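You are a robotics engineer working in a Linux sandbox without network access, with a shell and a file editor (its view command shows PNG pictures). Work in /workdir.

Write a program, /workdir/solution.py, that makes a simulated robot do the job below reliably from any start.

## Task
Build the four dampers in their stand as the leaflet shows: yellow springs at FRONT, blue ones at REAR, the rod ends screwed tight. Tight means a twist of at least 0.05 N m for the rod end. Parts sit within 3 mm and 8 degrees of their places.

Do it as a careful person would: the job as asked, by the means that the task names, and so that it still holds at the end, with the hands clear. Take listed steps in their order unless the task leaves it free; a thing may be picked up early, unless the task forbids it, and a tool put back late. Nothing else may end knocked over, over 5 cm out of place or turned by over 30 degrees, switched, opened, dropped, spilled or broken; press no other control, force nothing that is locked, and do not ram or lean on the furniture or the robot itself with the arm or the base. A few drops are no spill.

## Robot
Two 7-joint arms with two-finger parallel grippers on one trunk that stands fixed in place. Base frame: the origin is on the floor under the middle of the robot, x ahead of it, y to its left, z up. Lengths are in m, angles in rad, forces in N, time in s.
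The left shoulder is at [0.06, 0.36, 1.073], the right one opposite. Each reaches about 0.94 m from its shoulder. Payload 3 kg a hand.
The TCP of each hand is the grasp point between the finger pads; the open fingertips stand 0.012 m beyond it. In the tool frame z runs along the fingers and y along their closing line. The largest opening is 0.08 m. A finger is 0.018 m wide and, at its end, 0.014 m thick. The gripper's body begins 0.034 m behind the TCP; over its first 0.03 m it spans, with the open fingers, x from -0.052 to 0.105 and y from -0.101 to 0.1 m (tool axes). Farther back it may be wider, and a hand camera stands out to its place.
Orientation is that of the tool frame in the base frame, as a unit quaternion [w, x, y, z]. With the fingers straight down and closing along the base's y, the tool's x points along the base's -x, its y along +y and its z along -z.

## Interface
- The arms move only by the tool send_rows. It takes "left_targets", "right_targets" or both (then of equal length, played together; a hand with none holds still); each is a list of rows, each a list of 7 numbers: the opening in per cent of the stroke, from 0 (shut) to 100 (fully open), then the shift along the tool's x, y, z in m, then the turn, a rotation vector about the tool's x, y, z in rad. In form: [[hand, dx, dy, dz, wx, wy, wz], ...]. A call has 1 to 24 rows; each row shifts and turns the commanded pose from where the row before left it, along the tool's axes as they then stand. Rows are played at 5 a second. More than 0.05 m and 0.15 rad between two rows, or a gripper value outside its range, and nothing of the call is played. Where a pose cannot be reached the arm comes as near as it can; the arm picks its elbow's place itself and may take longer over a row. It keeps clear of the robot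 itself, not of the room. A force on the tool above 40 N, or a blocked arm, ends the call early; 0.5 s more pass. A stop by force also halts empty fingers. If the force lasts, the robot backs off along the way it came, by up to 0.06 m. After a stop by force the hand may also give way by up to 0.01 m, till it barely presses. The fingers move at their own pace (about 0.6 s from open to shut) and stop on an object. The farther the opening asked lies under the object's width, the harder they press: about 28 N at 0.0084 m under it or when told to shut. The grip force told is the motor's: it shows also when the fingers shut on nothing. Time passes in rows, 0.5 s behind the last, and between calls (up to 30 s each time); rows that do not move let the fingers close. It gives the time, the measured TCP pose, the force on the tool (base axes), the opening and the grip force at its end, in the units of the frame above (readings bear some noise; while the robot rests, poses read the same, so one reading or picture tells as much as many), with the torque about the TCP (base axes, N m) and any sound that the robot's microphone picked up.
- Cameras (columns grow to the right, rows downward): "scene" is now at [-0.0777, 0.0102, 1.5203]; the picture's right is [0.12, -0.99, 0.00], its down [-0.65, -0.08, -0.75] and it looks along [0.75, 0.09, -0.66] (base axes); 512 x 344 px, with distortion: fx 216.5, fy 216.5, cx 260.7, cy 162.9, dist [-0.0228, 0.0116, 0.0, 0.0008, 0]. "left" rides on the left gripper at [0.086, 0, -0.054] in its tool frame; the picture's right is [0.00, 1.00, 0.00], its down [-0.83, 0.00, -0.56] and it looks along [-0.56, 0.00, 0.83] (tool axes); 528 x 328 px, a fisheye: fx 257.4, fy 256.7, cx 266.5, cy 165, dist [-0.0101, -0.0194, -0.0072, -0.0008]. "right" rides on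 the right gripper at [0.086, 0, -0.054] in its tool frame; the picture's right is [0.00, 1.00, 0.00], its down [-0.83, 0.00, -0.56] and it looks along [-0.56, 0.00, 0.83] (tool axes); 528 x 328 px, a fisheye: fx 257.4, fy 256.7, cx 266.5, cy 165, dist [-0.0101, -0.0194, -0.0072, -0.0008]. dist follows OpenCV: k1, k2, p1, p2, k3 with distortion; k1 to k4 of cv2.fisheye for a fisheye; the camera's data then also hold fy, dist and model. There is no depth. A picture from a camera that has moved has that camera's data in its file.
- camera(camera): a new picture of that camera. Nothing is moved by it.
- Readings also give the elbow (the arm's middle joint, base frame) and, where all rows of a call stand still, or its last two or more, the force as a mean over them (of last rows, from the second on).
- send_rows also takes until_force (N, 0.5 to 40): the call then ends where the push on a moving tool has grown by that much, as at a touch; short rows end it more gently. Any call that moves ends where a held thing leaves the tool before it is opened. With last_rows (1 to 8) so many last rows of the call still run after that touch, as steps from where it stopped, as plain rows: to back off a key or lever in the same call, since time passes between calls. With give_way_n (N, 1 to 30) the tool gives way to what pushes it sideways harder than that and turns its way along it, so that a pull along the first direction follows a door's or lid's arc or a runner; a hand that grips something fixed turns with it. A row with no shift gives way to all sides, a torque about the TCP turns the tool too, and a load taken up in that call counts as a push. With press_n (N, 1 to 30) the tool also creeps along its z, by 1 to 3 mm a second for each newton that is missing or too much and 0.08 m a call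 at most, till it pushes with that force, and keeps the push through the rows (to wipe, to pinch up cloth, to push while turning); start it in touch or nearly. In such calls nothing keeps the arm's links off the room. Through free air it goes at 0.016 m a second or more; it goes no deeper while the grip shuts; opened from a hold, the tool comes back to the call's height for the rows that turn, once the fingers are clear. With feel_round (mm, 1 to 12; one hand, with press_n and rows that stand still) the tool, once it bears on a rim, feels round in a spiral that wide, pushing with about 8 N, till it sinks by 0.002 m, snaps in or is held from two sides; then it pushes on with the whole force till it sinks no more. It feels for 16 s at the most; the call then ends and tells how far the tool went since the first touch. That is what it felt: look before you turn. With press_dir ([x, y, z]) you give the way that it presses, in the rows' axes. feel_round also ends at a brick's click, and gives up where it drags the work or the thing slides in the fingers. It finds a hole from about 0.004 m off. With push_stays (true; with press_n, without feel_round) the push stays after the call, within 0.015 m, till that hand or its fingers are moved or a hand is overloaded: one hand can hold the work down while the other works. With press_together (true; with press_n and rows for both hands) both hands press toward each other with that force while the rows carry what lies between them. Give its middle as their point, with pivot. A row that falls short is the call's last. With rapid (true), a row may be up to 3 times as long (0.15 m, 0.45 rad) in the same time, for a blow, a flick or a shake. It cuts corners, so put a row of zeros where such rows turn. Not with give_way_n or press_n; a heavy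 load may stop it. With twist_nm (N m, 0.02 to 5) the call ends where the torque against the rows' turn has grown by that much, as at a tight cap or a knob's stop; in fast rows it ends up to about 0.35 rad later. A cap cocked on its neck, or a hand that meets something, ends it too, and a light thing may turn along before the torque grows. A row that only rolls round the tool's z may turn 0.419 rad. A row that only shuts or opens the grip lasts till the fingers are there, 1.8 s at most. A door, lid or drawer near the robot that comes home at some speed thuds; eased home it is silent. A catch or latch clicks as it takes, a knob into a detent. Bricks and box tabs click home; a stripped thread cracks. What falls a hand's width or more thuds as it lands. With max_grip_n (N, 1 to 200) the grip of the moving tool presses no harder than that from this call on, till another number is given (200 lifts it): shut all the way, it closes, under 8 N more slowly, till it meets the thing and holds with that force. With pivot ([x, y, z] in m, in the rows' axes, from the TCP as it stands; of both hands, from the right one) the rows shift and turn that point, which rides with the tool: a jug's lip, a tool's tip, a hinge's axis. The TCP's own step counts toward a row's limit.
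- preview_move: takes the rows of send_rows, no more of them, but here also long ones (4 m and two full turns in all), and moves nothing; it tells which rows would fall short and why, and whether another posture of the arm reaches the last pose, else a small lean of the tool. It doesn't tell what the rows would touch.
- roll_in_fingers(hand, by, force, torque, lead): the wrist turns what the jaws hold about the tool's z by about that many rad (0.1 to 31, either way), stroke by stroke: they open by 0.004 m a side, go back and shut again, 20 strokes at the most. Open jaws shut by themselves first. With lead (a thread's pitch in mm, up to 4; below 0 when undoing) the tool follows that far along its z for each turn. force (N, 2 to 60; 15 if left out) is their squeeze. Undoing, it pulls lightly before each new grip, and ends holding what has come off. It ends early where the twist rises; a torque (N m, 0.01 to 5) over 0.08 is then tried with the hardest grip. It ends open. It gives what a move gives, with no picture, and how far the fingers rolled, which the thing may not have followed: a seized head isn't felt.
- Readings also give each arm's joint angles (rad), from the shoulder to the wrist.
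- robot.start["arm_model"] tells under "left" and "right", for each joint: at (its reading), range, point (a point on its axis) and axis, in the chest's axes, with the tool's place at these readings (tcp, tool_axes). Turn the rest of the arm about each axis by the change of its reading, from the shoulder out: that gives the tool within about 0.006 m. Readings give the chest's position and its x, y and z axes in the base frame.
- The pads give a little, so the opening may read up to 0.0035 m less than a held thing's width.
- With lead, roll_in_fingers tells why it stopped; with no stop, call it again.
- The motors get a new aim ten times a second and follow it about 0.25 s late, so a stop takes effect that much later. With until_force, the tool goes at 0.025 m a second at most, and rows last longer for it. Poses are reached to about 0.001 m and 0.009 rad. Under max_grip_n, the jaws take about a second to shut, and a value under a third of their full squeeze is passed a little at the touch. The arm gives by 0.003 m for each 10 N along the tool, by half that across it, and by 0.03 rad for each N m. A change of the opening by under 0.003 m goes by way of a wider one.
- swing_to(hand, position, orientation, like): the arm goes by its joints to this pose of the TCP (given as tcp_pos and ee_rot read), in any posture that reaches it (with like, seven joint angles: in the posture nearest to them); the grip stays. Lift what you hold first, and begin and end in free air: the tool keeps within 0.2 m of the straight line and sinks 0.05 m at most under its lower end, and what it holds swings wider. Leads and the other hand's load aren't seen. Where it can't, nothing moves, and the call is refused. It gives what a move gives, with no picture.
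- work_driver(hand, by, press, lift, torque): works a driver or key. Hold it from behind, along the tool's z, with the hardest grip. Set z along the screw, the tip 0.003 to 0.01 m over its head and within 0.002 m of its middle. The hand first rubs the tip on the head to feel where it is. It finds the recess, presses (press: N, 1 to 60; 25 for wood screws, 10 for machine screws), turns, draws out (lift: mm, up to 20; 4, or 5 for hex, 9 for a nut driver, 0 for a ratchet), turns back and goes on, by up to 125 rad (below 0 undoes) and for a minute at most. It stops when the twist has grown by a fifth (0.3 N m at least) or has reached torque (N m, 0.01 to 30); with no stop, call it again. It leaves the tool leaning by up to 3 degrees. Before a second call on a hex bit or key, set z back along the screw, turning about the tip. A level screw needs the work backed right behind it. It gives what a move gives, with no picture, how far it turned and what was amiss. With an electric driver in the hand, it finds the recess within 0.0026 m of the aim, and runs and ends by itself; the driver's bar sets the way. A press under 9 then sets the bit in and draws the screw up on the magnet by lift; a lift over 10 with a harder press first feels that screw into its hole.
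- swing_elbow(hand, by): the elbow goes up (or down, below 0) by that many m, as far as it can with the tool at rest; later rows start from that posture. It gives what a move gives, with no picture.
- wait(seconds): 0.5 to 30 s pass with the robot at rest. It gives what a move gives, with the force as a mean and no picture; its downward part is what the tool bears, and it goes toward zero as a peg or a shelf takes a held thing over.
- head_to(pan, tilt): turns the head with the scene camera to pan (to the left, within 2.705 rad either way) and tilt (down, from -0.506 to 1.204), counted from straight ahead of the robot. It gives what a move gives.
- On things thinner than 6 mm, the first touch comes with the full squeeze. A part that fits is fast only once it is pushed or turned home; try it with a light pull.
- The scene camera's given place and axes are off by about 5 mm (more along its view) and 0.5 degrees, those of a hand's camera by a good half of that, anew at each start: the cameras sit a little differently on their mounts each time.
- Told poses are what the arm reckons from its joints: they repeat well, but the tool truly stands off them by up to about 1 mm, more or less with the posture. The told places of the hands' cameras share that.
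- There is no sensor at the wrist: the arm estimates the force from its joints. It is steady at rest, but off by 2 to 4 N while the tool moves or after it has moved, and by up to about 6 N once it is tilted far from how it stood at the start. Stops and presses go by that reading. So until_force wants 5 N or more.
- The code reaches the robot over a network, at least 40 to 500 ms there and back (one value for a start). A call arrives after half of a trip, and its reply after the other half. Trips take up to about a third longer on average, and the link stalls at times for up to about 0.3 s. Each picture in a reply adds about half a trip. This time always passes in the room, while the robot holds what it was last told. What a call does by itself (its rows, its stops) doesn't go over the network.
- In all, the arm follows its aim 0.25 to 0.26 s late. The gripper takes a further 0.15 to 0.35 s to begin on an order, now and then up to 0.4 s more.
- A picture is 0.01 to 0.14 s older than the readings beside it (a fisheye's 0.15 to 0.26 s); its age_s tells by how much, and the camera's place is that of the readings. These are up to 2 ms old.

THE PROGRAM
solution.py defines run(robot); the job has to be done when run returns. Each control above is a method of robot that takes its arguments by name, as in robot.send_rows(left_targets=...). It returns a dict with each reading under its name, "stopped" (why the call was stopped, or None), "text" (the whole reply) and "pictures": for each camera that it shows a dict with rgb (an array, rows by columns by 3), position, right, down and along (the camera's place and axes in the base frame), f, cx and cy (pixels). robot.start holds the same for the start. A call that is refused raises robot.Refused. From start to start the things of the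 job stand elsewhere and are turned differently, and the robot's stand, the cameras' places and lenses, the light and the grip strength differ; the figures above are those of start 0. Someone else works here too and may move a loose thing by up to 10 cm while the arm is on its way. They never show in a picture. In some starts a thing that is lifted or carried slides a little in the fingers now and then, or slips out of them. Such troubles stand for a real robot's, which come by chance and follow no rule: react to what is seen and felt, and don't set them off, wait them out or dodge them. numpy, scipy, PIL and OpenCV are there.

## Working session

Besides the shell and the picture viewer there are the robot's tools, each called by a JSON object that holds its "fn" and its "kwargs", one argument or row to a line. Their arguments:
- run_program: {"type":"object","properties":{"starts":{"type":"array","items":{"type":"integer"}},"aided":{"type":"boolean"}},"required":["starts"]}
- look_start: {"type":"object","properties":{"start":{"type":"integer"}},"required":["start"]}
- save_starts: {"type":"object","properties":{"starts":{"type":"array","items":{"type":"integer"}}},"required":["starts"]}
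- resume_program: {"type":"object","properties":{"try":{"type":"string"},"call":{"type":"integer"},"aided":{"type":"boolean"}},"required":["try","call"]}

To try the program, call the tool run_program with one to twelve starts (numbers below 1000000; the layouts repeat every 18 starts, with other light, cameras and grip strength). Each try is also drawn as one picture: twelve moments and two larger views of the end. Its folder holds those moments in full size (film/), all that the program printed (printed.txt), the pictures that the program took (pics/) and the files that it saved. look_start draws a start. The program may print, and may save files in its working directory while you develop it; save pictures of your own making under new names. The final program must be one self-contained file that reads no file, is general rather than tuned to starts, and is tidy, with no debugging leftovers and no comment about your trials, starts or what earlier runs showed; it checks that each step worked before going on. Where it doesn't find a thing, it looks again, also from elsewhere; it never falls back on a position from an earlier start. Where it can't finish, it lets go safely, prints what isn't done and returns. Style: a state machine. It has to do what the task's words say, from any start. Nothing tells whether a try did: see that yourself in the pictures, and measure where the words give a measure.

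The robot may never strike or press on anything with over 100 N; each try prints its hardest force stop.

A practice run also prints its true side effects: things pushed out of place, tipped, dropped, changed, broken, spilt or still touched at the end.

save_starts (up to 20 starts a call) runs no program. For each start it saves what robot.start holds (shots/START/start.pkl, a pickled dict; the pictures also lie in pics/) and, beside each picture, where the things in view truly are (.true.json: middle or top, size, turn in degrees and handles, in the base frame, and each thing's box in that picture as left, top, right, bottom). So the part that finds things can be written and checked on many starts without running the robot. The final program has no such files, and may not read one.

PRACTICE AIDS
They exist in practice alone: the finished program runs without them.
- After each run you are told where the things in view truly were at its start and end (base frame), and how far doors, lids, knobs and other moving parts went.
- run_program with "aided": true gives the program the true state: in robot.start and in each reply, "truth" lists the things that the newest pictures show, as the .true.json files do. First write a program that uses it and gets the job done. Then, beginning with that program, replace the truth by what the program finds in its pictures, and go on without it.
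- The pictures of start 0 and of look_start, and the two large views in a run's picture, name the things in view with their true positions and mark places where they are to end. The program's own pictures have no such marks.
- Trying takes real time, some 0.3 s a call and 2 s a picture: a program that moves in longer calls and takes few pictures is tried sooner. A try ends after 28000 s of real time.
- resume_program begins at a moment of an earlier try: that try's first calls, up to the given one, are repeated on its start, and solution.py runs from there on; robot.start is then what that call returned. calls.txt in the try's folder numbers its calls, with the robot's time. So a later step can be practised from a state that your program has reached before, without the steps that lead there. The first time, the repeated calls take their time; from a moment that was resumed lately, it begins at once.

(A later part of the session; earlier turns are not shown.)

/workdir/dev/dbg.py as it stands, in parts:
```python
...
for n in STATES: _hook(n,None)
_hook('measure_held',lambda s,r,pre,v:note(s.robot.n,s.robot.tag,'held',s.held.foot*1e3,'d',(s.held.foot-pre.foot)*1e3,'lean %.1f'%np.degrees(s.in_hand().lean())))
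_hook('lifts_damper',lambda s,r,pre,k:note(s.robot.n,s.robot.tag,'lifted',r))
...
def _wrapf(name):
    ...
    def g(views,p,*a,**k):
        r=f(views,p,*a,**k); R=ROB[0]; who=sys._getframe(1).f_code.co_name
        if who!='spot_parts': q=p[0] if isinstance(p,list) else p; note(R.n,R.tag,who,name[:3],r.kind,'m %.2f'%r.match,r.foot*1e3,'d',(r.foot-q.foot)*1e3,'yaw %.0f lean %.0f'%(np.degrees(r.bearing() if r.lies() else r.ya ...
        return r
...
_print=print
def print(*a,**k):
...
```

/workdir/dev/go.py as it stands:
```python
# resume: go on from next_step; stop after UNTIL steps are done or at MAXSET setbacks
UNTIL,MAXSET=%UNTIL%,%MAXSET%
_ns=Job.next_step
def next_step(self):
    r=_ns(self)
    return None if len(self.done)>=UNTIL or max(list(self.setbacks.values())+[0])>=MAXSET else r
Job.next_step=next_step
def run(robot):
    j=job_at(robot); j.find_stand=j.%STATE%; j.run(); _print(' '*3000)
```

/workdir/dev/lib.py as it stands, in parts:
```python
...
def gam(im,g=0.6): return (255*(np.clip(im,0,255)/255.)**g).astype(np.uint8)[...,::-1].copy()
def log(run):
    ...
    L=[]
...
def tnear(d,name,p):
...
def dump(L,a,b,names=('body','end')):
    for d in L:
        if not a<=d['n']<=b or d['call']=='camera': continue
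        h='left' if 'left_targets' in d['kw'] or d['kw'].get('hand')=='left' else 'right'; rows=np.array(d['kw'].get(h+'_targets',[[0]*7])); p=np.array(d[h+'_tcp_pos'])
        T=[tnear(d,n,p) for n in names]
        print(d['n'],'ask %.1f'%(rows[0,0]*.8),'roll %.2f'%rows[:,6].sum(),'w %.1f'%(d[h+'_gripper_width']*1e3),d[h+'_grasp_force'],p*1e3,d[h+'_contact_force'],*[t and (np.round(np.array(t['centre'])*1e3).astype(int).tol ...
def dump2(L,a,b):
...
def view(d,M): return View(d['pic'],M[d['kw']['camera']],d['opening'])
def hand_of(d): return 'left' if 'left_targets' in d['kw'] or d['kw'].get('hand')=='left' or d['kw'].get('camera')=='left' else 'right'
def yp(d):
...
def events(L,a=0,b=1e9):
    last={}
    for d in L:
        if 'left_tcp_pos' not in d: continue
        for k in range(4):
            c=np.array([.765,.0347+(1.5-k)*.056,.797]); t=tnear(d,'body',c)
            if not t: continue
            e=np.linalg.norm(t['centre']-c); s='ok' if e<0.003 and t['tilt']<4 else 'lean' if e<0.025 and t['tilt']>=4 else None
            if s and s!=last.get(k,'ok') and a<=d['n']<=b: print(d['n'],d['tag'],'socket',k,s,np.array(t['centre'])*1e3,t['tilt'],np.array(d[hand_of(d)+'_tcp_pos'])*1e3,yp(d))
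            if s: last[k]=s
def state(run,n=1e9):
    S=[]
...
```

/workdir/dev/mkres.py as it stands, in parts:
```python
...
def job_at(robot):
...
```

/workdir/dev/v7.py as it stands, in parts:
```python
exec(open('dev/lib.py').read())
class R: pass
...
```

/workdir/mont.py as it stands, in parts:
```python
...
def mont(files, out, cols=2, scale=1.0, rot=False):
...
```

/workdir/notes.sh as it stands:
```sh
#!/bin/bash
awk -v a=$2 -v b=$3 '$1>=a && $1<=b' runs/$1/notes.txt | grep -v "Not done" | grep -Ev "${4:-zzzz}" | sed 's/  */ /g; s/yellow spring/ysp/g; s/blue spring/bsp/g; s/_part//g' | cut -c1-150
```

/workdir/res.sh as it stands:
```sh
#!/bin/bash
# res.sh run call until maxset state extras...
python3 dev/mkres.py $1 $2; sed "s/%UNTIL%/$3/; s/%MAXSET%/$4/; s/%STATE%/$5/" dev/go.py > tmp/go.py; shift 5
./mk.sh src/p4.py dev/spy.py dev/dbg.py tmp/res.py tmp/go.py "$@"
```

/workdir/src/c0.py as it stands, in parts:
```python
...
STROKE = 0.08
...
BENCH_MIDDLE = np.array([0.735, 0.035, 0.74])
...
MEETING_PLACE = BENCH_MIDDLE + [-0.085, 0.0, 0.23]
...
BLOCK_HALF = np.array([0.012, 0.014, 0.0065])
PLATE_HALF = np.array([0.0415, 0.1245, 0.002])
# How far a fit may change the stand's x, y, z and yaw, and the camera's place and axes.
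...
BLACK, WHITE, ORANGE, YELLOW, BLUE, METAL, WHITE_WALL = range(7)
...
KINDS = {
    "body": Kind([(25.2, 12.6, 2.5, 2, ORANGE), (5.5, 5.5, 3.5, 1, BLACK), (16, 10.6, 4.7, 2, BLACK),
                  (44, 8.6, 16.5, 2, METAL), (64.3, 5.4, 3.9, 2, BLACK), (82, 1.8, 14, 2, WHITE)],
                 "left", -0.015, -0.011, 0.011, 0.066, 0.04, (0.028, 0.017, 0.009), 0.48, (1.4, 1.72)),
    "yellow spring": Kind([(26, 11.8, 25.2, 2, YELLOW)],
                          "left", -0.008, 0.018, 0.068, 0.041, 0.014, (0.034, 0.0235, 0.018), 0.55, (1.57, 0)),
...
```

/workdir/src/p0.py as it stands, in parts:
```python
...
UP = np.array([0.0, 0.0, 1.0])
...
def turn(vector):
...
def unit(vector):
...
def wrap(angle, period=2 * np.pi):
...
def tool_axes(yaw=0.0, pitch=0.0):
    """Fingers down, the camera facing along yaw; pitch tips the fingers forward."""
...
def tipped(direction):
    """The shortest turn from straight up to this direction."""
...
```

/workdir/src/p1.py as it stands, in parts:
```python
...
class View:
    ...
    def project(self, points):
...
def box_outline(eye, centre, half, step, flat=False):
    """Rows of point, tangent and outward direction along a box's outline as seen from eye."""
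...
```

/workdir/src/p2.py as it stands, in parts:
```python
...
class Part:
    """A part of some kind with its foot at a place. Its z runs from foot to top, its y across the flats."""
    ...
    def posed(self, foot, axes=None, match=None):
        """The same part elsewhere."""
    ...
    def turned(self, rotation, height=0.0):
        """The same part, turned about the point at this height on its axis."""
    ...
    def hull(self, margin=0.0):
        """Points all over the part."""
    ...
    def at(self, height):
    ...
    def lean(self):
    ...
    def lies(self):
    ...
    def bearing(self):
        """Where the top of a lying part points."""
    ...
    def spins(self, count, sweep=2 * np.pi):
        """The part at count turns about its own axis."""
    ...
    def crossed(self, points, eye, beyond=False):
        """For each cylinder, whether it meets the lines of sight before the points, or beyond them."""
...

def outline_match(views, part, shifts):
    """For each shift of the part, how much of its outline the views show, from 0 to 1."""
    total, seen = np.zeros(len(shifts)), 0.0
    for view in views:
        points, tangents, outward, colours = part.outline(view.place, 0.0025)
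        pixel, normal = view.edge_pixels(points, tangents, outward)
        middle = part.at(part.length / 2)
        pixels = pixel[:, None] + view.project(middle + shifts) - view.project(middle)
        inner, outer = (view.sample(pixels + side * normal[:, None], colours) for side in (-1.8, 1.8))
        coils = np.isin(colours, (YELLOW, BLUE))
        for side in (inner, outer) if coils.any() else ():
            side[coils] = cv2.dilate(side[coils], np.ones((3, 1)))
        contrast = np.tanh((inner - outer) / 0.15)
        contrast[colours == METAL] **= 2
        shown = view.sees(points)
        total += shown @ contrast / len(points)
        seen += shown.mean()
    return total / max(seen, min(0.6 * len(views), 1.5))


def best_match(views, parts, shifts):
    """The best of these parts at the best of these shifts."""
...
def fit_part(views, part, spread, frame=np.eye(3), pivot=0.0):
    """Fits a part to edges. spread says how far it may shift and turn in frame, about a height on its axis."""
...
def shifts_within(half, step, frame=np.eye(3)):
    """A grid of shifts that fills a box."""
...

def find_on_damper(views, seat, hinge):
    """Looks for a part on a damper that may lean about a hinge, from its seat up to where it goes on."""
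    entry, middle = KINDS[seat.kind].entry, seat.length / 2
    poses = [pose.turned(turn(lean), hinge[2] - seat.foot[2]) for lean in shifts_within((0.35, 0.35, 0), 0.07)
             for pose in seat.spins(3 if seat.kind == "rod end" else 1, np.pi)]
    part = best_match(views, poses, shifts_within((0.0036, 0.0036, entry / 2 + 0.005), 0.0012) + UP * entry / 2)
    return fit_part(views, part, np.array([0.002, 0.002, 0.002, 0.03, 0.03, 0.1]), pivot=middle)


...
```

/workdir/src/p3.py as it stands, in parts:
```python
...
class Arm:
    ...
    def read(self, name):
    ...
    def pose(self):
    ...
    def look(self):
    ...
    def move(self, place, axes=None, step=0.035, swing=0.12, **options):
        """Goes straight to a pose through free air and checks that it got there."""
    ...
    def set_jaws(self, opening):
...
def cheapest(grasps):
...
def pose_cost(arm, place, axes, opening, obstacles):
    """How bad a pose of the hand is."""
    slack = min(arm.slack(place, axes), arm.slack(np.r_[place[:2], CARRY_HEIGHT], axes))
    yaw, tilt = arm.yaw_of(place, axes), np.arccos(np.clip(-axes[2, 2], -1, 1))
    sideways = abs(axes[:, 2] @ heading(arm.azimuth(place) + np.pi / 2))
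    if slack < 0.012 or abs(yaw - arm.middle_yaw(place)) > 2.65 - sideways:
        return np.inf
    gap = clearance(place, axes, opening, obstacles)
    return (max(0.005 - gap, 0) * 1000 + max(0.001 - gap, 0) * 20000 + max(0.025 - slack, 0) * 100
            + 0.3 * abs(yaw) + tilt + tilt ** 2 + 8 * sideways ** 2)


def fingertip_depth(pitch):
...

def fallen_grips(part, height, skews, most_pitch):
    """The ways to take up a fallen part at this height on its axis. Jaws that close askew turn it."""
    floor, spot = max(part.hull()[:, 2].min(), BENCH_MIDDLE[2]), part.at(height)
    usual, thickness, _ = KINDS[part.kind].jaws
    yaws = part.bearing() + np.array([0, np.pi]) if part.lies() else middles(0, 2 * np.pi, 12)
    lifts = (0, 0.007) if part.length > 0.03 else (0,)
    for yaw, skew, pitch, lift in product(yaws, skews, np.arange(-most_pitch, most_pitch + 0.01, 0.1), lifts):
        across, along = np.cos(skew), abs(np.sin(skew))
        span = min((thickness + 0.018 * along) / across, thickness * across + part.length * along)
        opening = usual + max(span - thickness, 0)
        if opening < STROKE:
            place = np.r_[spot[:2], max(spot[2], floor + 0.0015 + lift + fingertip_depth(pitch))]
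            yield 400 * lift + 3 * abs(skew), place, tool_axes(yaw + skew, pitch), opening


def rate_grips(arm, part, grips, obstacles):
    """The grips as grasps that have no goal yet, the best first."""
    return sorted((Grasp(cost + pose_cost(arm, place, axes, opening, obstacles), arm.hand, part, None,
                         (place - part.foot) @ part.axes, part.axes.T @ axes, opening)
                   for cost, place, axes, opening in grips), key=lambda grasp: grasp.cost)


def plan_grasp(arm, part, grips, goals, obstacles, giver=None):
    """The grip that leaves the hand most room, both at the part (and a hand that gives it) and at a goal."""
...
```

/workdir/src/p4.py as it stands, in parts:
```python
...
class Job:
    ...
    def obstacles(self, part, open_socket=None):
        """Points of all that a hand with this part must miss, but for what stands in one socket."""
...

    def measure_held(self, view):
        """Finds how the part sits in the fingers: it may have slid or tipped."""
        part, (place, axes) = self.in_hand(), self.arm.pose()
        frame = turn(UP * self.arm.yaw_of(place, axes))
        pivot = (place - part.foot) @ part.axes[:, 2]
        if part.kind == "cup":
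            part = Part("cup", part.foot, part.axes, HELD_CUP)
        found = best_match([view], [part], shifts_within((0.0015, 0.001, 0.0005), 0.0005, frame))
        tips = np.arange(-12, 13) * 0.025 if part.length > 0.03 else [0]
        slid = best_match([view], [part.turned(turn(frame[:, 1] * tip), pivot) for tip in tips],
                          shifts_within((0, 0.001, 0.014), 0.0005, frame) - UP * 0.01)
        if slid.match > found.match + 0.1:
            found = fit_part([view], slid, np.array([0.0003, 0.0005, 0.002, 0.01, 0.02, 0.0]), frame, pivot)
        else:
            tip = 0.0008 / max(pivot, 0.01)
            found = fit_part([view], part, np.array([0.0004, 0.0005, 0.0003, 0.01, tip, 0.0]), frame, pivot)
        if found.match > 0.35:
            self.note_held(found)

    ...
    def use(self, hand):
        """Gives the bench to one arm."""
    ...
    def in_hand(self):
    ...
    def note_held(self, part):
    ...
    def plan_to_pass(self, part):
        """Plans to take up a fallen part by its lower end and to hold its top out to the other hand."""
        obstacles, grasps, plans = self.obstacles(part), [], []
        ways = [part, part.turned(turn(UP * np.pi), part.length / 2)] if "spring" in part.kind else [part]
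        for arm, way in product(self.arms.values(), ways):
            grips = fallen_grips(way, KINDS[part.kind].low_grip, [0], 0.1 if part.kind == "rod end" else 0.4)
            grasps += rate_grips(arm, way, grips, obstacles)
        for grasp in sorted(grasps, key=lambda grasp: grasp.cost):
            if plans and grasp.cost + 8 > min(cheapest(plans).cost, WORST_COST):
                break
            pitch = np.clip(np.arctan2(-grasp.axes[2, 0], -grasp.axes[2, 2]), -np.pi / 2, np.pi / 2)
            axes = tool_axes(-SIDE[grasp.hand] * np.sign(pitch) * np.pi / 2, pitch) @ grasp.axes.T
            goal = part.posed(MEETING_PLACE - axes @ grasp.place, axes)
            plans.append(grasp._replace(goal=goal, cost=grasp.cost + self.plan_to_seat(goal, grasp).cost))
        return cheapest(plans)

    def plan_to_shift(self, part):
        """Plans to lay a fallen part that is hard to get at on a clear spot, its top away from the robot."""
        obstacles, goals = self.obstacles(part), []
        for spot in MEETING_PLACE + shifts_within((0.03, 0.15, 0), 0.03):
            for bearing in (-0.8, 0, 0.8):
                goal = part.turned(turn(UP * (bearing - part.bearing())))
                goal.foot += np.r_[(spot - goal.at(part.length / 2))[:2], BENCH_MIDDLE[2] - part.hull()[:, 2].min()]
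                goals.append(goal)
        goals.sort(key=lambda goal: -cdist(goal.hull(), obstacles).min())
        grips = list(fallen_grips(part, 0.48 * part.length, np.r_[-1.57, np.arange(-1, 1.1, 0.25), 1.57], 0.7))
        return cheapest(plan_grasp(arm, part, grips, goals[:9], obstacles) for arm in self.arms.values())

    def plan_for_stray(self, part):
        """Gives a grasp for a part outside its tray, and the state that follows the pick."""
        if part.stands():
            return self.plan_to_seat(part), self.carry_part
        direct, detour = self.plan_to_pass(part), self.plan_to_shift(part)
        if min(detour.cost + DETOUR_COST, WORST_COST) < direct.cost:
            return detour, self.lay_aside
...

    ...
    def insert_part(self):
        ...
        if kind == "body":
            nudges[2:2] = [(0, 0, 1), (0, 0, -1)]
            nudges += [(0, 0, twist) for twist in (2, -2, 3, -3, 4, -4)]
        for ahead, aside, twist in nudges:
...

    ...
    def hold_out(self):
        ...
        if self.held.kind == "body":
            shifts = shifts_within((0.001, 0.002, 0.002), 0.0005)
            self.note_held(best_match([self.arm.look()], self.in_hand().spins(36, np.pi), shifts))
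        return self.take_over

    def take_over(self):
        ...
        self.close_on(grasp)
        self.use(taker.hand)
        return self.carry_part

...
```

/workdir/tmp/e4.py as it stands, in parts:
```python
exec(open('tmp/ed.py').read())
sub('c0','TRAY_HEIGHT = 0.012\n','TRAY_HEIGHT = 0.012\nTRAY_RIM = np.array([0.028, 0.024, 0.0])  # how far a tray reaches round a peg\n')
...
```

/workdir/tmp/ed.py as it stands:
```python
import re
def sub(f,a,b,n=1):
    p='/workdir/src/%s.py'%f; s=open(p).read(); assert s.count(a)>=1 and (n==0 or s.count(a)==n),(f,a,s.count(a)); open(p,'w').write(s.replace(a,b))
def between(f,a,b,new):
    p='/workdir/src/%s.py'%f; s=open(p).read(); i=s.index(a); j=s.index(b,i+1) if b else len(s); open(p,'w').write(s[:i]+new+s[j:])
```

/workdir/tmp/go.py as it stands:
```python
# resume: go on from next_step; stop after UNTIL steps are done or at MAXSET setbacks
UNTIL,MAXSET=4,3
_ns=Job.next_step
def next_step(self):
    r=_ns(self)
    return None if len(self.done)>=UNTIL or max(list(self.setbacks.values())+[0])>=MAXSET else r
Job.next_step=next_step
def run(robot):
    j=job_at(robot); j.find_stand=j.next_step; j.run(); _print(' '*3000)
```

```bash
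cd /workdir; ./notes.sh 043_start10 0 999 "examine|measure_stray bes"
```

```text
151 find_stray body 0 measure_stray fit body m 0.61 [742.3 181.3 757. ] d [ 0.6 -2. -4.6] yaw -161 lean 97
151 find_stray body 0 GRASP lay_aside left [742.3 181.3 757. ] cost 4.9 open 70 -38/-5 168/-5 [586.8 -59.2 755. ] w 79.6
154 pick body 0 pick bes body m 0.63 [743.3 181.8 757. ] d [1. 0.5 0. ] yaw -161 lean 97
154 pick body 0 pick fit body m 0.65 [743.5 181.6 757. ] d [ 0.2 -0.2 -0. ] yaw -161 lean 97
158 pick body 0 GRASP lay_aside left [743.5 181.6 757. ] cost 4.9 open 70 -38/-5 168/-5 [586.8 -59.2 755. ] w 39.9
159 PRINT STOP stopped in row 3 (left hand): the held thing left the tool
159 PRINT lay_aside: the left hand did not get to [0.7 0.2 0.9]
186 find_stray body 0 measure_stray fit body m 0.63 [731.6 153.5 758.7] d [ 1.1 0.4 -0.6] yaw 162 lean 99
186 find_stray body 0 GRASP lay_aside left [731.6 153.5 758.7] cost 5.2 open 70 -74/-5 168/-5 [587. -59. 758.] w 80.0
189 pick body 0 pick bes body m 0.50 [732.1 153.5 758.7] d [0.5 0. 0. ] yaw 162 lean 99
189 pick body 0 pick fit body m 0.51 [732.4 153.4 758.7] d [ 0.3 -0.1 0. ] yaw 163 lean 99
193 pick body 0 GRASP lay_aside left [732.4 153.4 758.7] cost 5.2 open 70 -74/-5 168/-5 [587. -59. 758.] w 16.8
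199 lay_aside body 0 high 0.5
221 find_stray body 0 measure_stray fit body m 0.67 [559.8 -12.5 757.2] d [ 0.2 -1.4 -3.8] yaw -13 lean 97
221 find_stray body 0 GRASP hold_out right [559.8 -12.5 757.2] cost 1.0 open 28 -12/0 89/89 [650. 32.5 930.3] w 80.0
226 pick body 0 pick bes body m 0.63 [563.8 -13.5 757.2] d [ 4. -1. 0.] yaw -13 lean 97
226 pick body 0 pick fit body m 0.55 [561.7 -13. 757.2] d [-2.2 0.5 0. ] yaw -13 lean 97
230 pick body 0 GRASP hold_out right [561.7 -13. 757.2] cost 1.0 open 28 -12/0 89/89 [650. 32.5 930.3] w 16.8
235 hold_out body 0 hold_out bes body m 0.68 [649.7 31.9 928.7] d [-0.5 -1.5 -1.5] yaw -5 lean 7
241 take_over body 0 take_over bes body m 0.55 [648.9 35.1 927.9] d [-0.8 3.2 -0.8] yaw -5 lean 7
241 take_over body 0 take_over fit body m 0.53 [648.6 35.9 929.5] d [-0.3 0.8 1.6] yaw -5 lean 6
246 take_over body 0 GRASP hold_out left [648.6 35.9 929.5] cost 1.7 open 28 5/10 -79/11 [765.6 119.6 749.1] w 16.6
254 insert body 0 measure_held bes body m 0.63 [765.1 118. 789.7] d [ 0.3 -1.5 -0.5] yaw -90 lean 0
254 insert body 0 measure_held bes body m 0.63 [765.1 117.8 789.7] d [-3.1 17.9 -3.6] yaw -90 lean 2
254 insert body 0 measure_held fit body m 0.55 [763.9 119. 790.2] d [-0.9 -0.5 0. ] yaw -90 lean 1
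254 insert body 0 held [12.8 -0.7 66. ] d [-0.3 -1. 0. ] lean 0.6
256 PRINT STOP stopped in row 6 (left hand): the force on the tool changed by as much as was asked
256 insert body 0 high 8.9
258 insert body 0 measure_held bes body m 0.65 [764.1 120.6 780.6] d [-0.6 0.4 0.5] yaw -90 lean 1
258 insert body 0 measure_held bes body m 0.64 [764.2 120.1 780.1] d [-4. 19.4 -3.1] yaw -90 lean 1
258 insert body 0 measure_held fit body m 0.58 [764. 120.9 780. ] d [-0.7 0.7 -0.1] yaw -90 lean 1
258 insert body 0 held [13.6 -1.2 65.9] d [ 0.8 -0.5 -0.1] lean 1.1
260 PRINT STOP stopped in row 6 (left hand): the force on the tool changed by as much as was asked
260 insert body 0 high 8.7
262 insert body 0 measure_held bes body m 0.66 [765.7 119.5 780. ] d [ 0.1 -0.5 0. ] yaw -90 lean 1
262 insert body 0 measure_held bes body m 0.64 [765.6 120. 780.5] d [-3.5 19.6 -2.5] yaw -90 lean 1
262 insert body 0 measure_held fit body m 0.58 [765. 121. 779.9] d [-0.7 0.9 -0.1] yaw -90 lean 1
262 insert body 0 held [14.7 -1.7 65.8] d [ 1. -0.5 -0.1] lean 1.5
265 PRINT STOP stopped in row 6 (left hand): the force on the tool changed by as much as was asked
265 insert body 0 high 9.7
267 insert body 0 measure_held bes body m 0.56 [764.8 119.3 779.2] d [0. 0. 0.] yaw -82 lean 1
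267 insert body 0 measure_held bes body m 0.56 [765.3 117.7 778.7] d [-5.6 17.4 -3.3] yaw -82 lean 1
267 insert body 0 measure_held fit body m 0.62 [763.3 120. 779.2] d [-1.5 0.6 0. ] yaw -82 lean 2
267 insert body 0 held [15.7 -2.9 65.5] d [ 1. -1.2 -0.2] lean 2.4
269 insert body 0 high 3.1
271 insert body 0 measure_held bes body m 0.75 [765.8 119.2 780.4] d [ 0.5 -1. 0.5] yaw -98 lean 3
271 insert body 0 measure_held bes body m 0.75 [765.8 120.2 780.9] d [-0.2 20. -1.5] yaw -98 lean 3
271 insert body 0 measure_held fit body m 0.71 [765.8 119.5 780. ] d [ 0.6 -0.6 0.1] yaw -98 lean 3
271 insert body 0 held [15. -2.4 65.5] d [-0.7 0.5 0. ] lean 2.6
273 PRINT STOP stopped in row 6 (left hand): the force on the tool changed by as much as was asked
273 insert body 0 high 8.8
275 insert body 0 measure_held bes body m 0.63 [765.1 118. 779.9] d [ 0.1 -0.5 -0.5] yaw -90 lean 3
275 insert body 0 measure_held bes body m 0.62 [765. 118.5 780.4] d [-3.4 19.6 -2.6] yaw -90 lean 3
275 insert body 0 measure_held fit body m 0.56 [764.2 119.2 780.4] d [-0.8 0.7 0. ] yaw -90 lean 3
275 insert body 0 held [15.8 -3. 65.4] d [ 0.8 -0.7 -0.2] lean 2.9
279 PRINT STOP stopped in row 6 (left hand): the force on the tool changed by as much as was asked
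279 insert body 0 high 9.1
281 insert body 0 measure_held bes body m 0.59 [765.2 121. 778.8] d [0. 0. 0.] yaw -90 lean 3
281 insert body 0 measure_held bes body m 0.61 [766.4 114.3 775.9] d [-2.2 13. -5.3] yaw -90 lean 5
281 insert body 0 measure_held fit body m 0.55 [764.5 120.9 778.9] d [-0.8 -0. 0.1] yaw -90 lean 3
281 insert body 0 held [15.9 -3.8 65.3] d [ 0.1 -0.8 -0.1] lean 3.1
283 PRINT STOP stopped in row 6 (left hand): the force on the tool changed by as much as was asked
283 insert body 0 high 8.7
285 insert body 0 measure_held bes body m 0.58 [767.3 118.7 779.4] d [ 0.7 -0.9 0. ] yaw -90 lean 3
285 insert body 0 measure_held bes body m 0.59 [767.4 118. 779.4] d [-2.6 18.1 -2.5] yaw -90 lean 3
285 insert body 0 measure_held fit body m 0.59 [765.8 119.9 779.4] d [-0.9 0.3 0. ] yaw -90 lean 4
285 insert body 0 held [16.3 -4.6 65.1] d [ 0.4 -0.8 -0.1] lean 4.2
288 PRINT STOP stopped in row 6 (left hand): the force on the tool changed by as much as was asked
288 insert body 0 high 8.8
290 insert body 0 measure_held bes body m 0.62 [764.7 120.7 780.4] d [0.8 1.2 0.5] yaw -90 lean 0
290 insert body 0 measure_held bes body m 0.62 [765.2 118.1 779.4] d [-2.1 18.1 -3.5] yaw -90 lean 2
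290 insert body 0 measure_held fit body m 0.59 [764.8 120.4 779.9] d [0.9 0.9 0.1] yaw -90 lean 1
290 insert body 0 held [17. -3.5 65. ] d [ 0.7 1.1 -0.2] lean 0.6
292 insert body 0 high 8.2
294 insert body 0 measure_held bes body m 0.65 [766. 117.9 780.4] d [-0.2 1. 0.5] yaw -90 lean 1
294 insert body 0 measure_held bes body m 0.65 [765.9 118.6 780.5] d [-3.6 21.3 -2.3] yaw -90 lean 2
294 insert body 0 measure_held fit body m 0.61 [765.8 117.5 780. ] d [-0.4 0.6 0. ] yaw -90 lean 1
294 insert body 0 held [17.6 -3.8 64.8] d [ 0.6 -0.3 -0.2] lean 1.2
296 PRINT STOP stopped in row 6 (left hand): the force on the tool changed by as much as was asked
296 insert body 0 high 10.4
298 insert body 0 measure_held bes body m 0.55 [765.4 121.5 779.8] d [ 0.6 -0.4 0. ] yaw -90 lean 1
298 insert body 0 measure_held bes body m 0.56 [764.4 127. 781. ] d [-3.7 24.7 -1.4] yaw -90 lean 5
298 insert body 0 measure_held fit body m 0.51 [764.8 122.6 779.7] d [ 0. 0.7 -0.1] yaw -90 lean 2
298 insert body 0 held [18.3 -3.7 64.7] d [ 0.7 0.2 -0.1] lean 1.6
300 PRINT STOP stopped in row 6 (left hand): the force on the tool changed by as much as was asked
300 insert body 0 high 9.6
302 insert body 0 measure_held bes body m 0.58 [765.3 120.7 779.4] d [ 0. 1.1 -0.5] yaw -74 lean 1
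302 insert body 0 measure_held bes body m 0.59 [764.7 123.1 780. ] d [-9.1 21.5 -2.6] yaw -74 lean 4
302 insert body 0 measure_held fit body m 0.57 [765.4 120.6 779.6] d [ 0.1 1. -0.3] yaw -74 lean 2
302 insert body 0 held [19.2 -3.2 64.8] d [0.9 0.5 0.1] lean 1.7
304 PRINT STOP stopped in row 6 (left hand): the force on the tool changed by as much as was asked
304 insert body 0 high 9.2
306 insert body 0 measure_held bes body m 0.68 [764.8 121.4 779.5] d [-0.3 1.5 -0.5] yaw -106 lean 2
306 insert body 0 measure_held bes body m 0.69 [764.6 119.9 778.5] d [ 1.6 20. -3.9] yaw -106 lean 2
306 insert body 0 measure_held fit body m 0.67 [765. 121. 779.8] d [-0.1 1.1 -0.3] yaw -106 lean 3
306 insert body 0 held [20.3 -3.4 64.8] d [ 1.2 -0.2 -0. ] lean 2.6
308 insert body 0 high 8.4
310 insert body 0 measure_held bes body m 0.56 [764.1 121.4 780.1] d [-0.4 1.5 0. ] yaw -66 lean 2
310 insert body 0 measure_held bes body m 0.63 [763.4 123.2 780.9] d [-12.2 20.2 -1.6] yaw -66 lean 5
310 insert body 0 measure_held fit body m 0.58 [764.4 121. 780.2] d [-0. 1.2 0. ] yaw -66 lean 3
310 insert body 0 held [21.3 -2.8 64.6] d [ 1. 0.6 -0.2] lean 3.0
312 PRINT STOP stopped in row 6 (left hand): the force on the tool changed by as much as was asked
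312 insert body 0 high 8.7
314 insert body 0 measure_held bes body m 0.61 [764.4 119.3 780.1] d [-0.2 -1. 0. ] yaw -113 lean 3
314 insert body 0 measure_held bes body m 0.63 [765. 123.7 781.4] d [ 5.3 23. -0.6] yaw -113 lean 6
314 insert body 0 measure_held fit body m 0.62 [764.6 120.1 780.2] d [-0. -0.2 0.1] yaw -113 lean 3
314 insert body 0 held [21.1 -2.8 64.5] d [-0.2 0. -0.1] lean 3.5
316 insert body 0 high 8.4
318 insert body 0 measure_held bes body m 0.50 [764. 120.7 779.7] d [-0.6 1.4 0.5] yaw -58 lean 0
318 insert body 0 measure_held bes body m 0.61 [757.8 126.8 783. ] d [-20.3 22.4 0.7] yaw -58 lean 9
318 insert body 0 measure_held fit body m 0.61 [758.1 127.2 784.2] d [0.2 0.4 1.2] yaw -58 lean 9
318 insert body 0 held [29.5 -2.1 56.8] d [ 8.4 0.7 -7.6] lean 8.8
320 PRINT STOP stopped in row 6 (left hand): the force on the tool changed by as much as was asked
320 insert body 0 high 5.0
321 PRINT insert: the body does not go in
329 recover body 0 high -4.6
```

```bash
cd /workdir && cat > tmp/a.py <<'E'
exec(open('dev/lib.py').read())
L=log('043_start10'); last=None; lb=None
for d in L:
    t=tnear(d,'spring',np.array([.68,.2,.78])); b=tnear(d,'body',np.array([.765,.062,.797]))
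    if t and (last is None or np.linalg.norm(np.subtract(t['centre'],last))>0.002): print(d['n'],d['tag'],'spring',t['centre']); last=t['centre']
    if b and (lb is None or np.linalg.norm(np.subtract(b['centre'],lb))>0.003): print(d['n'],d['tag'],'body',b['centre'],b['tilt']); lb=b['centre']
for d in L:
    if d['n'] in (157,158,159,234,246,253,255,256,257,268,269,270,272,320,321,322,323,324,325,326,327,328,329):
        if 'left_tcp_pos' not in d: continue
        h=hand_of(d); P=np.array(d[h+'_tcp_pos']); b=tnear(d,'body',P); print(d['n'],P*1e3,yp(d),d[h+'_contact_force'],b and (np.array(b['centre'])*1e3,b['yaw'],b['tilt']))
C={d['n']:d for d in L if d['call']=='camera'}
ims=[gam(C[n]['pic']['rgb'],0.7)[::-1,::-1] for n in (235,239,254,267)]
cv2.imwrite('tmp/m.png',np.vstack([np.hstack(ims[:2]),np.hstack(ims[2:])]))
E
python3 tmp/a.py
```

```text
133 find_part body 0 spring [0.669, 0.2, 0.778]
133 find_part body 0 body [0.765, 0.062, 0.797] 0
158 pick_part body 0 spring [0.67, 0.202, 0.778]
159 lay_aside body 0 spring [0.669, 0.214, 0.778]
193 pick_part body 0 spring [0.706, 0.236, 0.778]
331 recover body 0 body [0.765, 0.006, 0.797] 0
157 [700.3 166.9 756.2] -38/-5 [-0.9, -0.4, 0.2] (array([697., 165., 751.]), -75.0, 97)
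158 [700.5 166.7 756.5] -38/-5 [-0.7, -0.7, 0.3] (array([693., 164., 751.]), -95.0, 100)
159 [701.8 166.5 780.7] -38/-5 [-3.7, -1.7, 10.3] (array([686., 167., 751.]), -113.0, 100)
234 [650.1  35.6 969.7] 90/89 [-0.4, 2.7, -0.1] (array([650.,  40., 977.]), -170.0, 7)
246 [649.1  42.8 996.4] 4/10 [0.9, -0.9, -0.8] (array([650.,  40., 977.]), -170.0, 7)
253 [764.4 119.7 857.4] -80/11 [1.1, -1.4, -1.4] (array([764., 118., 838.]), 105.0, 1)
255 [765.8 120.2 832.5] -80/11 [1.0, -0.5, -0.7] (array([766., 119., 813.]), 105.0, 1)
256 [766.3 119.8 825.5] -80/11 [0.1, -1.1, 1.9] (array([766., 118., 806.]), 105.0, 1)
257 [765.2 120.9 847.3] -79/11 [1.0, -1.3, -0.9] (array([765., 120., 828.]), 105.0, 1)
268 [768.  118.3 832.2] -87/11 [0.7, -1.0, 0.1] (array([767., 117., 813.]), 98.0, 5)
269 [768.3 117.6 819.9] -87/11 [-1.6, -0.9, 6.8] (array([768., 116., 800.]), 98.0, 4)
270 [768.3 118.  847.2] -87/11 [1.5, -0.8, -1.2] (array([768., 117., 828.]), 97.0, 2)
272 [767.1 117.6 832.5] -80/11 [0.2, -1.1, -1.5] (array([767., 116., 813.]), 105.0, 3)
320 [764.  115.8 818.5] -111/25 [-0.9, 0.8, -8.0] (array([763., 113., 800.]), 84.0, 8)
321 [764.7 117.9 847.8] -111/25 [0.9, -2.4, -2.1] (array([764., 115., 829.]), 84.0, 8)
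322 [764.4 118.2 930.2] -111/25 [0.5, -0.9, -3.0] (array([764., 115., 912.]), 84.0, 8)
323 [ 666.4   47.2 1020.6] 5/10 [0.9, -0.2, -1.6] (array([ 664.,   44., 1002.]), -161.0, 24)
324 [ 666.5   46.4 1006.4] 4/10 [0.9, -1.4, -0.9] (array([664.,  43., 988.]), -161.0, 24)
325 [667.   46.6 989.9] 4/10 [1.4, -1.7, -0.2] (array([665.,  43., 972.]), -161.0, 24)
326 [667.   46.4 989. ] 4/10 [1.5, -1.6, -0.5] (array([665.,  43., 971.]), -161.0, 24)
327 [666.9  46.5 987.9] 4/10 [1.2, -1.9, -0.5] (array([665.,  43., 970.]), -161.0, 24)
328 [666.9  46.4 986.7] 4/10 [1.2, -1.8, -0.3] (array([665.,  43., 969.]), -161.0, 24)
329 [667.   46.5 985.6] 4/10 [1.3, -1.9, -0.2] (array([665.,  43., 967.]), -161.0, 24)
```

View /workdir/tmp/m.png

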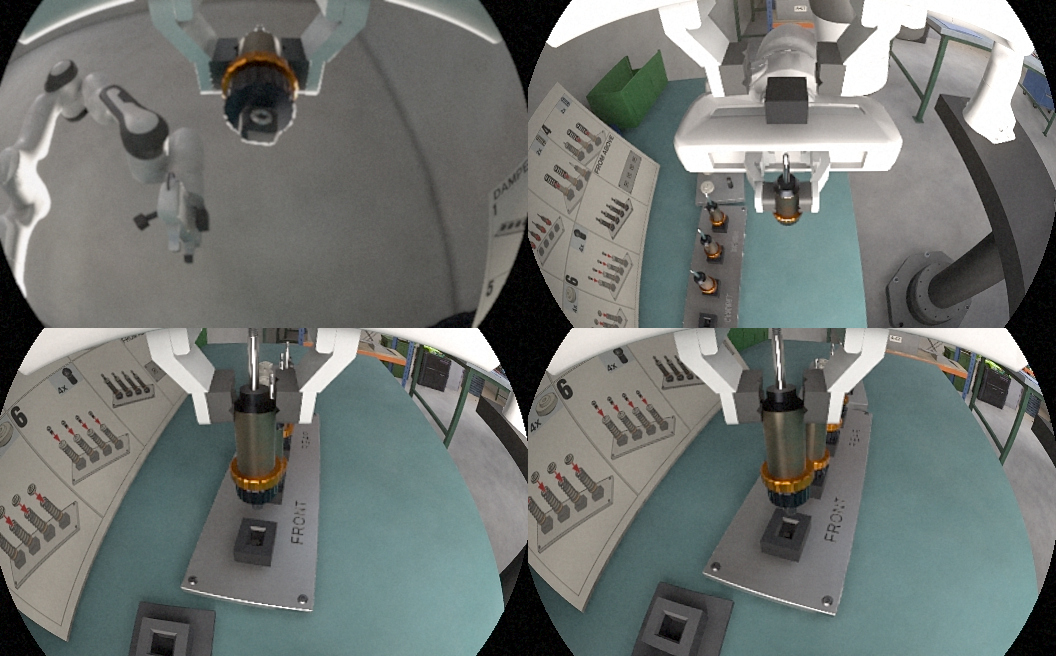

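```bash
cd /workdir && head -2 runs/043_start10/calls.txt; grep -n "camera" runs/043_start10/calls.txt | sed -n '/ *23[0-9] /p;/24[0-9] /p' | head -5; cat > dev/x9.py <<'E'
def run(robot):
    j=job_at(robot); l,r=j.arms['left'],j.arms['right']; l.opening=0.009; r.set_jaws(0.026)
    C=np.array([.6486,.0359,.9295]); ax=unit(l.aim-C); P,A=l.aim.copy(),l.axes.copy()
    for k in range(12):
        T=turn(ax*-np.radians(15*k)); l.move(C+T@(P-C),T@A); r.reply=l.reply; r.look()
    _print(' '*3000)
E
./res.sh 043_start10 246 4 3 next_step dev/x9.py
```

```text
1 1.6 s send_rows
2 2.7 s swing_to
234:234 426.1 s camera
236:236 431.1 s camera
238:238 433.4 s camera
240:240 435.7 s camera
```

{"fn": "resume_program", "kwargs": {
  "try": "043_start10",
  "call": 245,
  "aided": true
}}

```text
start 10: the program ran to its end; ended at 467 s after 25 calls; force stops 0; side effects: sk body1 is still touched; picture: runs/044_start10/film.png
truly, at the start (base frame, m): damper body middle [0.782, 0.331, 0.793], turned -81.0 degrees; damper spring middle [0.609, 0.317, 0.778], turned -63.0 degrees; spring cup middle [0.801, -0.121, 0.758], turned -82.0 degrees; damper body middle [0.789, 0.287, 0.793], turned -81.0 degrees; damper spring middle [0.649, 0.239, 0.778], turned -63.0 degrees; spring cup middle [0.807, -0.165, 0.758], turned -82.0 degrees; damper body middle [0.796, 0.244, 0.793], turned -81.0 degrees; damper spring middle [0.669, 0.2, 0.778], turned -63.0 degrees; spring cup middle [0.814, -0.208, 0.758], turned -82.0 degrees; damper body middle [0.802, 0.2, 0.793], turned -81.0 degrees; damper spring middle [0.629, 0.278, 0.778], turned -63.0 degrees; spring cup middle [0.82, -0.252, 0.758], turned -82.0 degrees; rod end middle [0.757, -0.128, 0.765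], turned -82.0 degrees; rod end middle [0.764, -0.171, 0.765], turned -82.0 degrees; rod end middle [0.77, -0.215, 0.765], turned -82.0 degrees; rod end middle [0.777, -0.258, 0.765], turned -82.0 degrees
truly, at the end (base frame, m): damper body middle [0.765, -0.049, 0.797], turned -90.0 degrees; damper spring middle [0.615, 0.332, 0.778], turned -46.0 degrees; damper body middle [0.648, 0.041, 0.977], turned 25.0 degrees; damper spring middle [0.676, 0.268, 0.778], turned -47.0 degrees; spring cup middle [0.807, -0.165, 0.758], turned -82.0 degrees; damper body middle [0.765, 0.006, 0.797], turned -90.0 degrees; damper spring middle [0.706, 0.236, 0.778], turned -48.0 degrees; spring cup middle [0.814, -0.208, 0.758], turned -82.0 degrees; damper body middle [0.765, 0.062, 0.797], turned -90.0 degrees; damper spring middle [0.645, 0.3, 0.778], turned -47.0 degrees; spring cup middle [0.82, -0.252, 0.758], turned -82.0 degrees; rod end middle [0.757, -0.128, 0.765], turned -82.0 degrees; rod end middle [0.764, -0.171, 0.765], turned -82.0 degrees; rod end middle [0.77, -0.215, 0.765], turned -82.0 degrees; rod end middle [0.777, -0.258, 0.765], turned -82.0 degrees; spring block middle [0.66, 0.285, 0.751], turned -46.0 degrees
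```

```bash
cd /workdir && cat > tmp/a.py <<'E'
exec(open('dev/lib.py').read())
L=log('044_start10'); M=state('043_start10')['mount']; ims=[]
for d in L:
    if d['call']!='camera': continue
    t=tnear(d,'body',np.array([.65,.04,.977])); v=view(d,M); A=turn([-np.radians(7),0,0])@turn(UP*np.radians(t['yaw'])); p=Part('body',np.array(t['centre'])-0.048*A[:,2],A)
    c=v.project(p.at(0.007)); s=3.4
    im=gam(cv2.warpAffine(d['pic']['rgb'],np.array([[-s,0,130+s*c[0]],[0,-s,130+s*c[1]]]),(260,260),flags=cv2.INTER_CUBIC),0.55); cv2.putText(im,'%d'%wrap(t['yaw'],180),(2,14),0,0.5,(0,255,255)); ims.append(im)
mont(ims,'tmp/m.png',4)
E
python3 tmp/a.py
```

```text
(no output)
```

View /workdir/tmp/m.png

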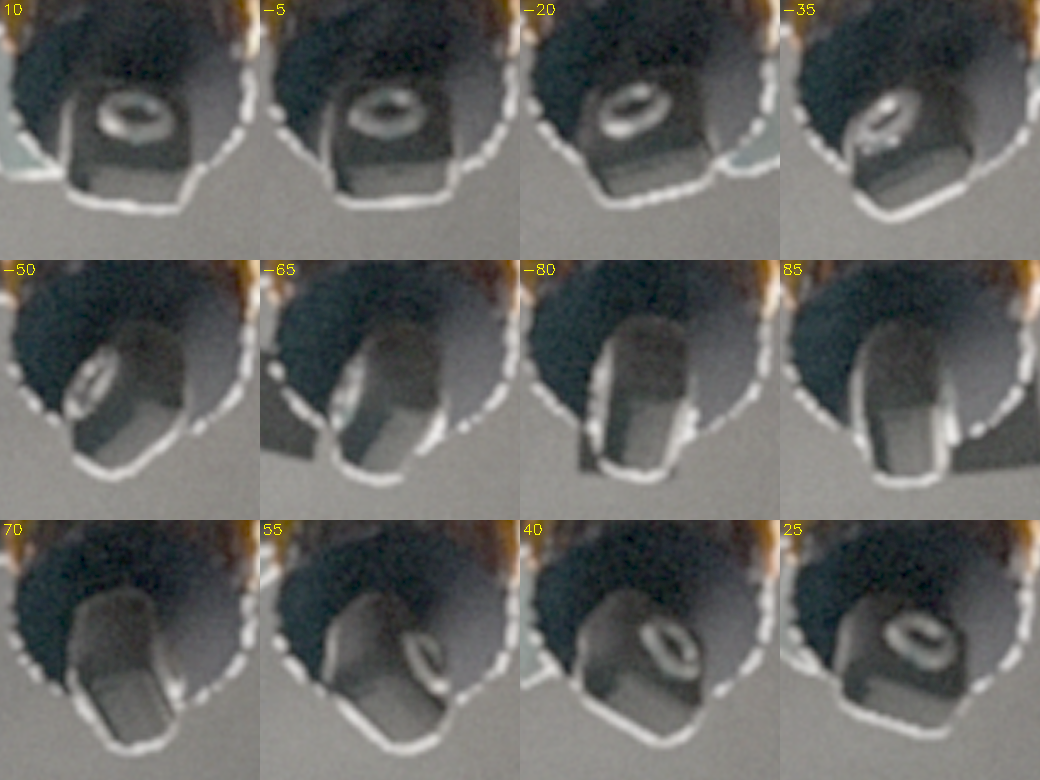

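```bash
cd /workdir && cat > tmp/e5.py <<'E'
exec(open('tmp/ed.py').read())
sub('c0','PLATE_HALF =','LUG_HALF = np.array([0.005, 0.003, 0.002])\nPLATE_HALF =')
sub('p2','def outline_match(','''class Underside(Part):
    """A body as seen from below, where the square foot of its lug stands out against the room."""

    def __init__(self, body):
        super().__init__("body", body.foot, body.axes, KINDS["body"].shape[0:3:2])

    def outline(self, eye, step=0.0015):
        rows = box_outline((eye - self.foot) @ self.axes, UP * LUG_HALF[2], LUG_HALF, step / 4)
        points, tangents, outward = np.swapaxes(rows, 0, 1) @ self.axes.T
        shown = ~self.crossed(self.foot + points, eye, beyond=True).any(0)
        lug = self.foot + points[shown], tangents[shown], outward[shown], np.full(shown.sum(), BLACK)
        return [np.concatenate(pair) for pair in zip(super().outline(eye, step), lug)]


def outline_match(''')
sub('p2','def find_on_damper(','''def measure_lug(view, body):
    """Gives a body turned about its axis as a view from below shows its lug."""
    found = best_match([view], Underside(body).spins(24, np.pi), shifts_within((0.001, 0.002, 0.003), 0.0005))
    found = fit_part([view], found, np.array([0.001, 0.001, 0.001, 0.03, 0.03, 0.3]), body.axes)
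    seen = found.axes[:, 0] @ body.axes
    return body.turned(turn(body.axes[:, 2] * np.arctan2(seen[1], seen[0])))


def find_on_damper(''')
E
python3 tmp/e5.py; cat > tmp/a.py <<'E'
exec(open('dev/lib.py').read())
L=log('044_start10'); M=state('043_start10')['mount']; rng=np.random.default_rng(0)
for LUG_HALF in np.array([[5,3,2],[4.5,2.5,2],[5.5,3.5,2],[5,2.5,1]])*1e-3:
  o=[]
  for d in L:
    if d['call']!='camera': continue
    t=tnear(d,'body',np.array([.65,.04,.977])); v=view(d,M); A=turn([-np.radians(7),0,0])@turn(UP*np.radians(t['yaw'])); p=Part('body',np.array(t['centre'])-0.048*A[:,2],A)
    for k in range(2):
        q=p.turned(turn([rng.normal()*.03,0,0])@turn(A[:,2]*rng.uniform(0,3)),0.04); q.foot+=rng.normal(size=3)*[.0003,.001,.001]
        s=measure_lug(v,q).axes[:,0]@A; o.append(round(np.degrees(wrap(np.arctan2(s[1],s[0]),np.pi))))
  print(LUG_HALF*1e3,*o)
E
python3 tmp/a.py
```

```text
[5. 3. 2.] 3 4 -1 -1 1 1 -13 -3 -12 -11 -8 -8 23 84 7 16 9 7 -2 -2 0 0 2 2
[4.5 2.5 2. ] 4 4 -48 -1 -1 0 0 1 -5 0 6 7 3 3 1 1 -2 -2 84 0 -1 0 0 0
[5.5 3.5 2. ] 2 7 73 73 -2 -1 -2 -1 -1 -2 -21 -19 80 83 -7 -6 -2 -4 -3 -2 0 -1 2 3
[5.  2.5 1. ] 3 3 -1 0 1 1 -2 1 -1 1 6 7 3 3 2 2 -5 -5 0 -1 1 1 1 1
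```

```bash
cd /workdir && cat > tmp/e6.py <<'E'
exec(open('tmp/ed.py').read())
sub('c0','[0.005, 0.003, 0.002]','[0.005, 0.0025, 0.001]')
sub('p3','0.3 * abs(yaw) +','0.3 * yaw ** 2 +')
sub('p3','def fallen_grips(part, height, skews, most_pitch)','def fallen_grips(part, height, most_pitch, skew=0.0)')
between('p3','''    for yaw, skew, pitch, lift in''','def rate_grips','''    across, along = np.cos(skew), abs(np.sin(skew))
    span = min((thickness + 0.018 * along) / across, thickness * across + part.length * along)
    for yaw, pitch, lift in product(yaws, np.arange(-most_pitch, most_pitch + 0.01, 0.1), lifts):
        place = np.r_[spot[:2], max(spot[2], floor + 0.0015 + lift + fingertip_depth(pitch))]
        yield 400 * lift, place, tool_axes(yaw + skew, pitch), np.clip(usual + span - thickness, usual, STROKE)


def skew_cost(part, skew, obstacles):
    """How bad it is if closing jaws swing a fallen part round: it must not shove a tray."""
    walls = obstacles[obstacles[:, 2] > part.hull()[:, 2].min() + 0.004, :2]
    swung = part.turned(turn(UP * (skew if abs(skew) < 1.2 else 0.0)), part.length / 2)
    before, after = (np.mean(cdist(pose.hull()[:, :2], walls).min(1) < 0.007) for pose in (part, swung))
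    return 3 * abs(skew) + 200 * max(after - before, 0)


''')
sub('p4','low_grip, [0], 0.1','low_grip, 0.1')
between('p4','''        obstacles, goals = self.obstacles(part), []
        for spot in MEETING''','    def plan_for_stray','''        obstacles, middle, plans = self.obstacles(part), part.length / 2, []
        height = BENCH_MIDDLE[2] + part.at(middle)[2] - part.hull()[:, 2].min()
        spots = np.r_[MEETING_PLACE[:2], height] + shifts_within((0.02, 0.12, 0), 0.02)
        spot = spots[(cdist(spots, obstacles).min(1).clip(0, 0.07) + 0.1 * spots[:, 0]).argmax()]
        skews = [0, -0.3, 0.3, -0.6, 0.6, -0.9, 0.9] + [-1.57, 1.57] * (part.kind != "body")
        for arm, skew in product(self.arms.values(), skews if part.lies() else [0]):
            goals = [part.turned(turn(UP * (yaw - skew - part.bearing()))) for yaw in (-0.7, 0, 0.7)]
            goals = [goal.posed(goal.foot + spot - goal.at(middle)) for goal in goals]
            plan = plan_grasp(arm, part, fallen_grips(part, 0.95 * middle, 0.7, skew), goals, obstacles)
            plans.append(plan._replace(cost=plan.cost + skew_cost(part, skew, obstacles)))
        return cheapest(plans)

''')
sub('p4','''    def measure_held(self, view):
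        """Finds how the part sits in the fingers: it may have slid or tipped."""
        part, (place, axes) = self.in_hand(), self.arm.pose()
''','''    def measure_held(self, view):
        """Finds how the part sits in the fingers: it may have slid or tipped since it was taken."""
        place, axes = self.arm.pose()
        part = self.held.posed(place - axes @ self.grasp.axes.T @ self.grasp.place, axes @ self.grasp.axes.T)
''')
between('p4','''            shifts = shifts_within((0.001, 0.002, 0.002)''','        return self.take_over','''            self.note_held(measure_lug(self.arm.look(), self.in_hand()))
''')
sub('p4','''        self.use(taker.hand)
''','''        self.grasp = grasp._replace(part=grasp.goal.posed(np.r_[MEETING_PLACE[:2], BENCH_MIDDLE[2]]))  # to put it down
        self.use(taker.hand)
''')
sub('p4','''            nudges[2:2] = [(0, 0, 1), (0, 0, -1)]
            nudges += [(0, 0, twist) for twist in (2, -2, 3, -3, 4, -4)]''','''            nudges[1:1] = [(0, 0, twist) for twist in (1, -1, 2, -2)]''')
E
python3 tmp/e6.py; python3 - <<'E'
s=open('dev/dbg.py').read()
s=s.replace("if who!='spot_parts':","if who not in('spot_parts','measure_held') and (name=='fit_part' or who in('check_part','lifts_damper','run_down')):")
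s=s.replace("'d',(s.held.foot-pre.foot)*1e3,'lean %.1f'%np.degrees(s.in_hand().lean())))","'lean %.1f'%np.degrees(s.in_hand().lean()),_err(s.robot,s.in_hand())))")
s=s.replace("np.degrees(r.lean())))","np.degrees(r.lean())),_err(R,r))").replace("'d',(r.foot-q.foot)*1e3,","")
s+='''
def _err(R,p):
    T=[t for t in R.truth if t['name'].endswith(p.kind.split()[-1])]; c=p.at(Part(p.kind,0).length/2)
    if not T: return ''
    t=min(T,key=lambda t:np.linalg.norm(t['centre']-c)); return 'err %s y%d t%d'%(np.round((c-t['centre'])*1e3).astype(int),t['yaw'],t['tilt'])
'''
open('dev/dbg.py','w').write(s)
E
./res.sh 040_start11 456 4 3 next_step
```

```text
(no output)
```

{"fn": "resume_program", "kwargs": {
  "try": "040_start11",
  "call": 456,
  "aided": true
}}

```text
start 11: the program ran to its end; ended at 1573 s after 256 calls; force stops 0; side effects: none; picture: runs/045_start11/film.png
truly, at the start (base frame, m): damper body middle [0.821, 0.387, 0.793], turned -88.0 degrees; damper spring middle [0.741, 0.393, 0.778], turned -102.0 degrees; spring cup middle [0.784, -0.17, 0.758], turned -81.0 degrees; damper body middle [0.823, 0.343, 0.793], turned -88.0 degrees; damper spring middle [0.722, 0.307, 0.778], turned -102.0 degrees; spring cup middle [0.791, -0.213, 0.758], turned -81.0 degrees; damper body middle [0.824, 0.299, 0.793], turned -88.0 degrees; damper spring middle [0.713, 0.264, 0.778], turned -102.0 degrees; spring cup middle [0.798, -0.256, 0.758], turned -81.0 degrees; damper body middle [0.825, 0.255, 0.793], turned -88.0 degrees; damper spring middle [0.732, 0.35, 0.778], turned -102.0 degrees; spring cup middle [0.805, -0.3, 0.758], turned -81.0 degrees; rod end middle [0.741, -0.177, 0.765], turned -81.0 degrees; rod end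 middle [0.748, -0.22, 0.765], turned -81.0 degrees; rod end middle [0.755, -0.263, 0.765], turned -81.0 degrees; rod end middle [0.762, -0.307, 0.765], turned -81.0 degrees
truly, at the end (base frame, m): damper body middle [0.765, -0.05, 0.797], turned -90.0 degrees; damper spring middle [0.741, 0.393, 0.778], turned -102.0 degrees; spring cup middle [0.784, -0.17, 0.758], turned -81.0 degrees; damper body middle [0.765, 0.007, 0.797], turned -89.0 degrees; damper spring middle [0.722, 0.307, 0.778], turned -102.0 degrees; spring cup middle [0.791, -0.213, 0.758], turned -81.0 degrees; damper body middle [0.765, 0.062, 0.797], turned -89.0 degrees; damper spring middle [0.713, 0.264, 0.778], turned -102.0 degrees; spring cup middle [0.798, -0.256, 0.758], turned -81.0 degrees; damper body middle [0.765, 0.119, 0.797], turned 91.0 degrees; damper spring middle [0.732, 0.35, 0.778], turned -102.0 degrees; spring cup middle [0.805, -0.3, 0.758], turned -81.0 degrees; rod end middle [0.741, -0.177, 0.765], turned -81.0 degrees; rod end middle [0.748, -0.22, 0.765], turned -81.0 degrees; rod end middle [0.755, -0.263, 0.765], turned -81.0 degrees; rod end middle [0.762, -0.307, 0.765], turned -81.0 degrees
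```

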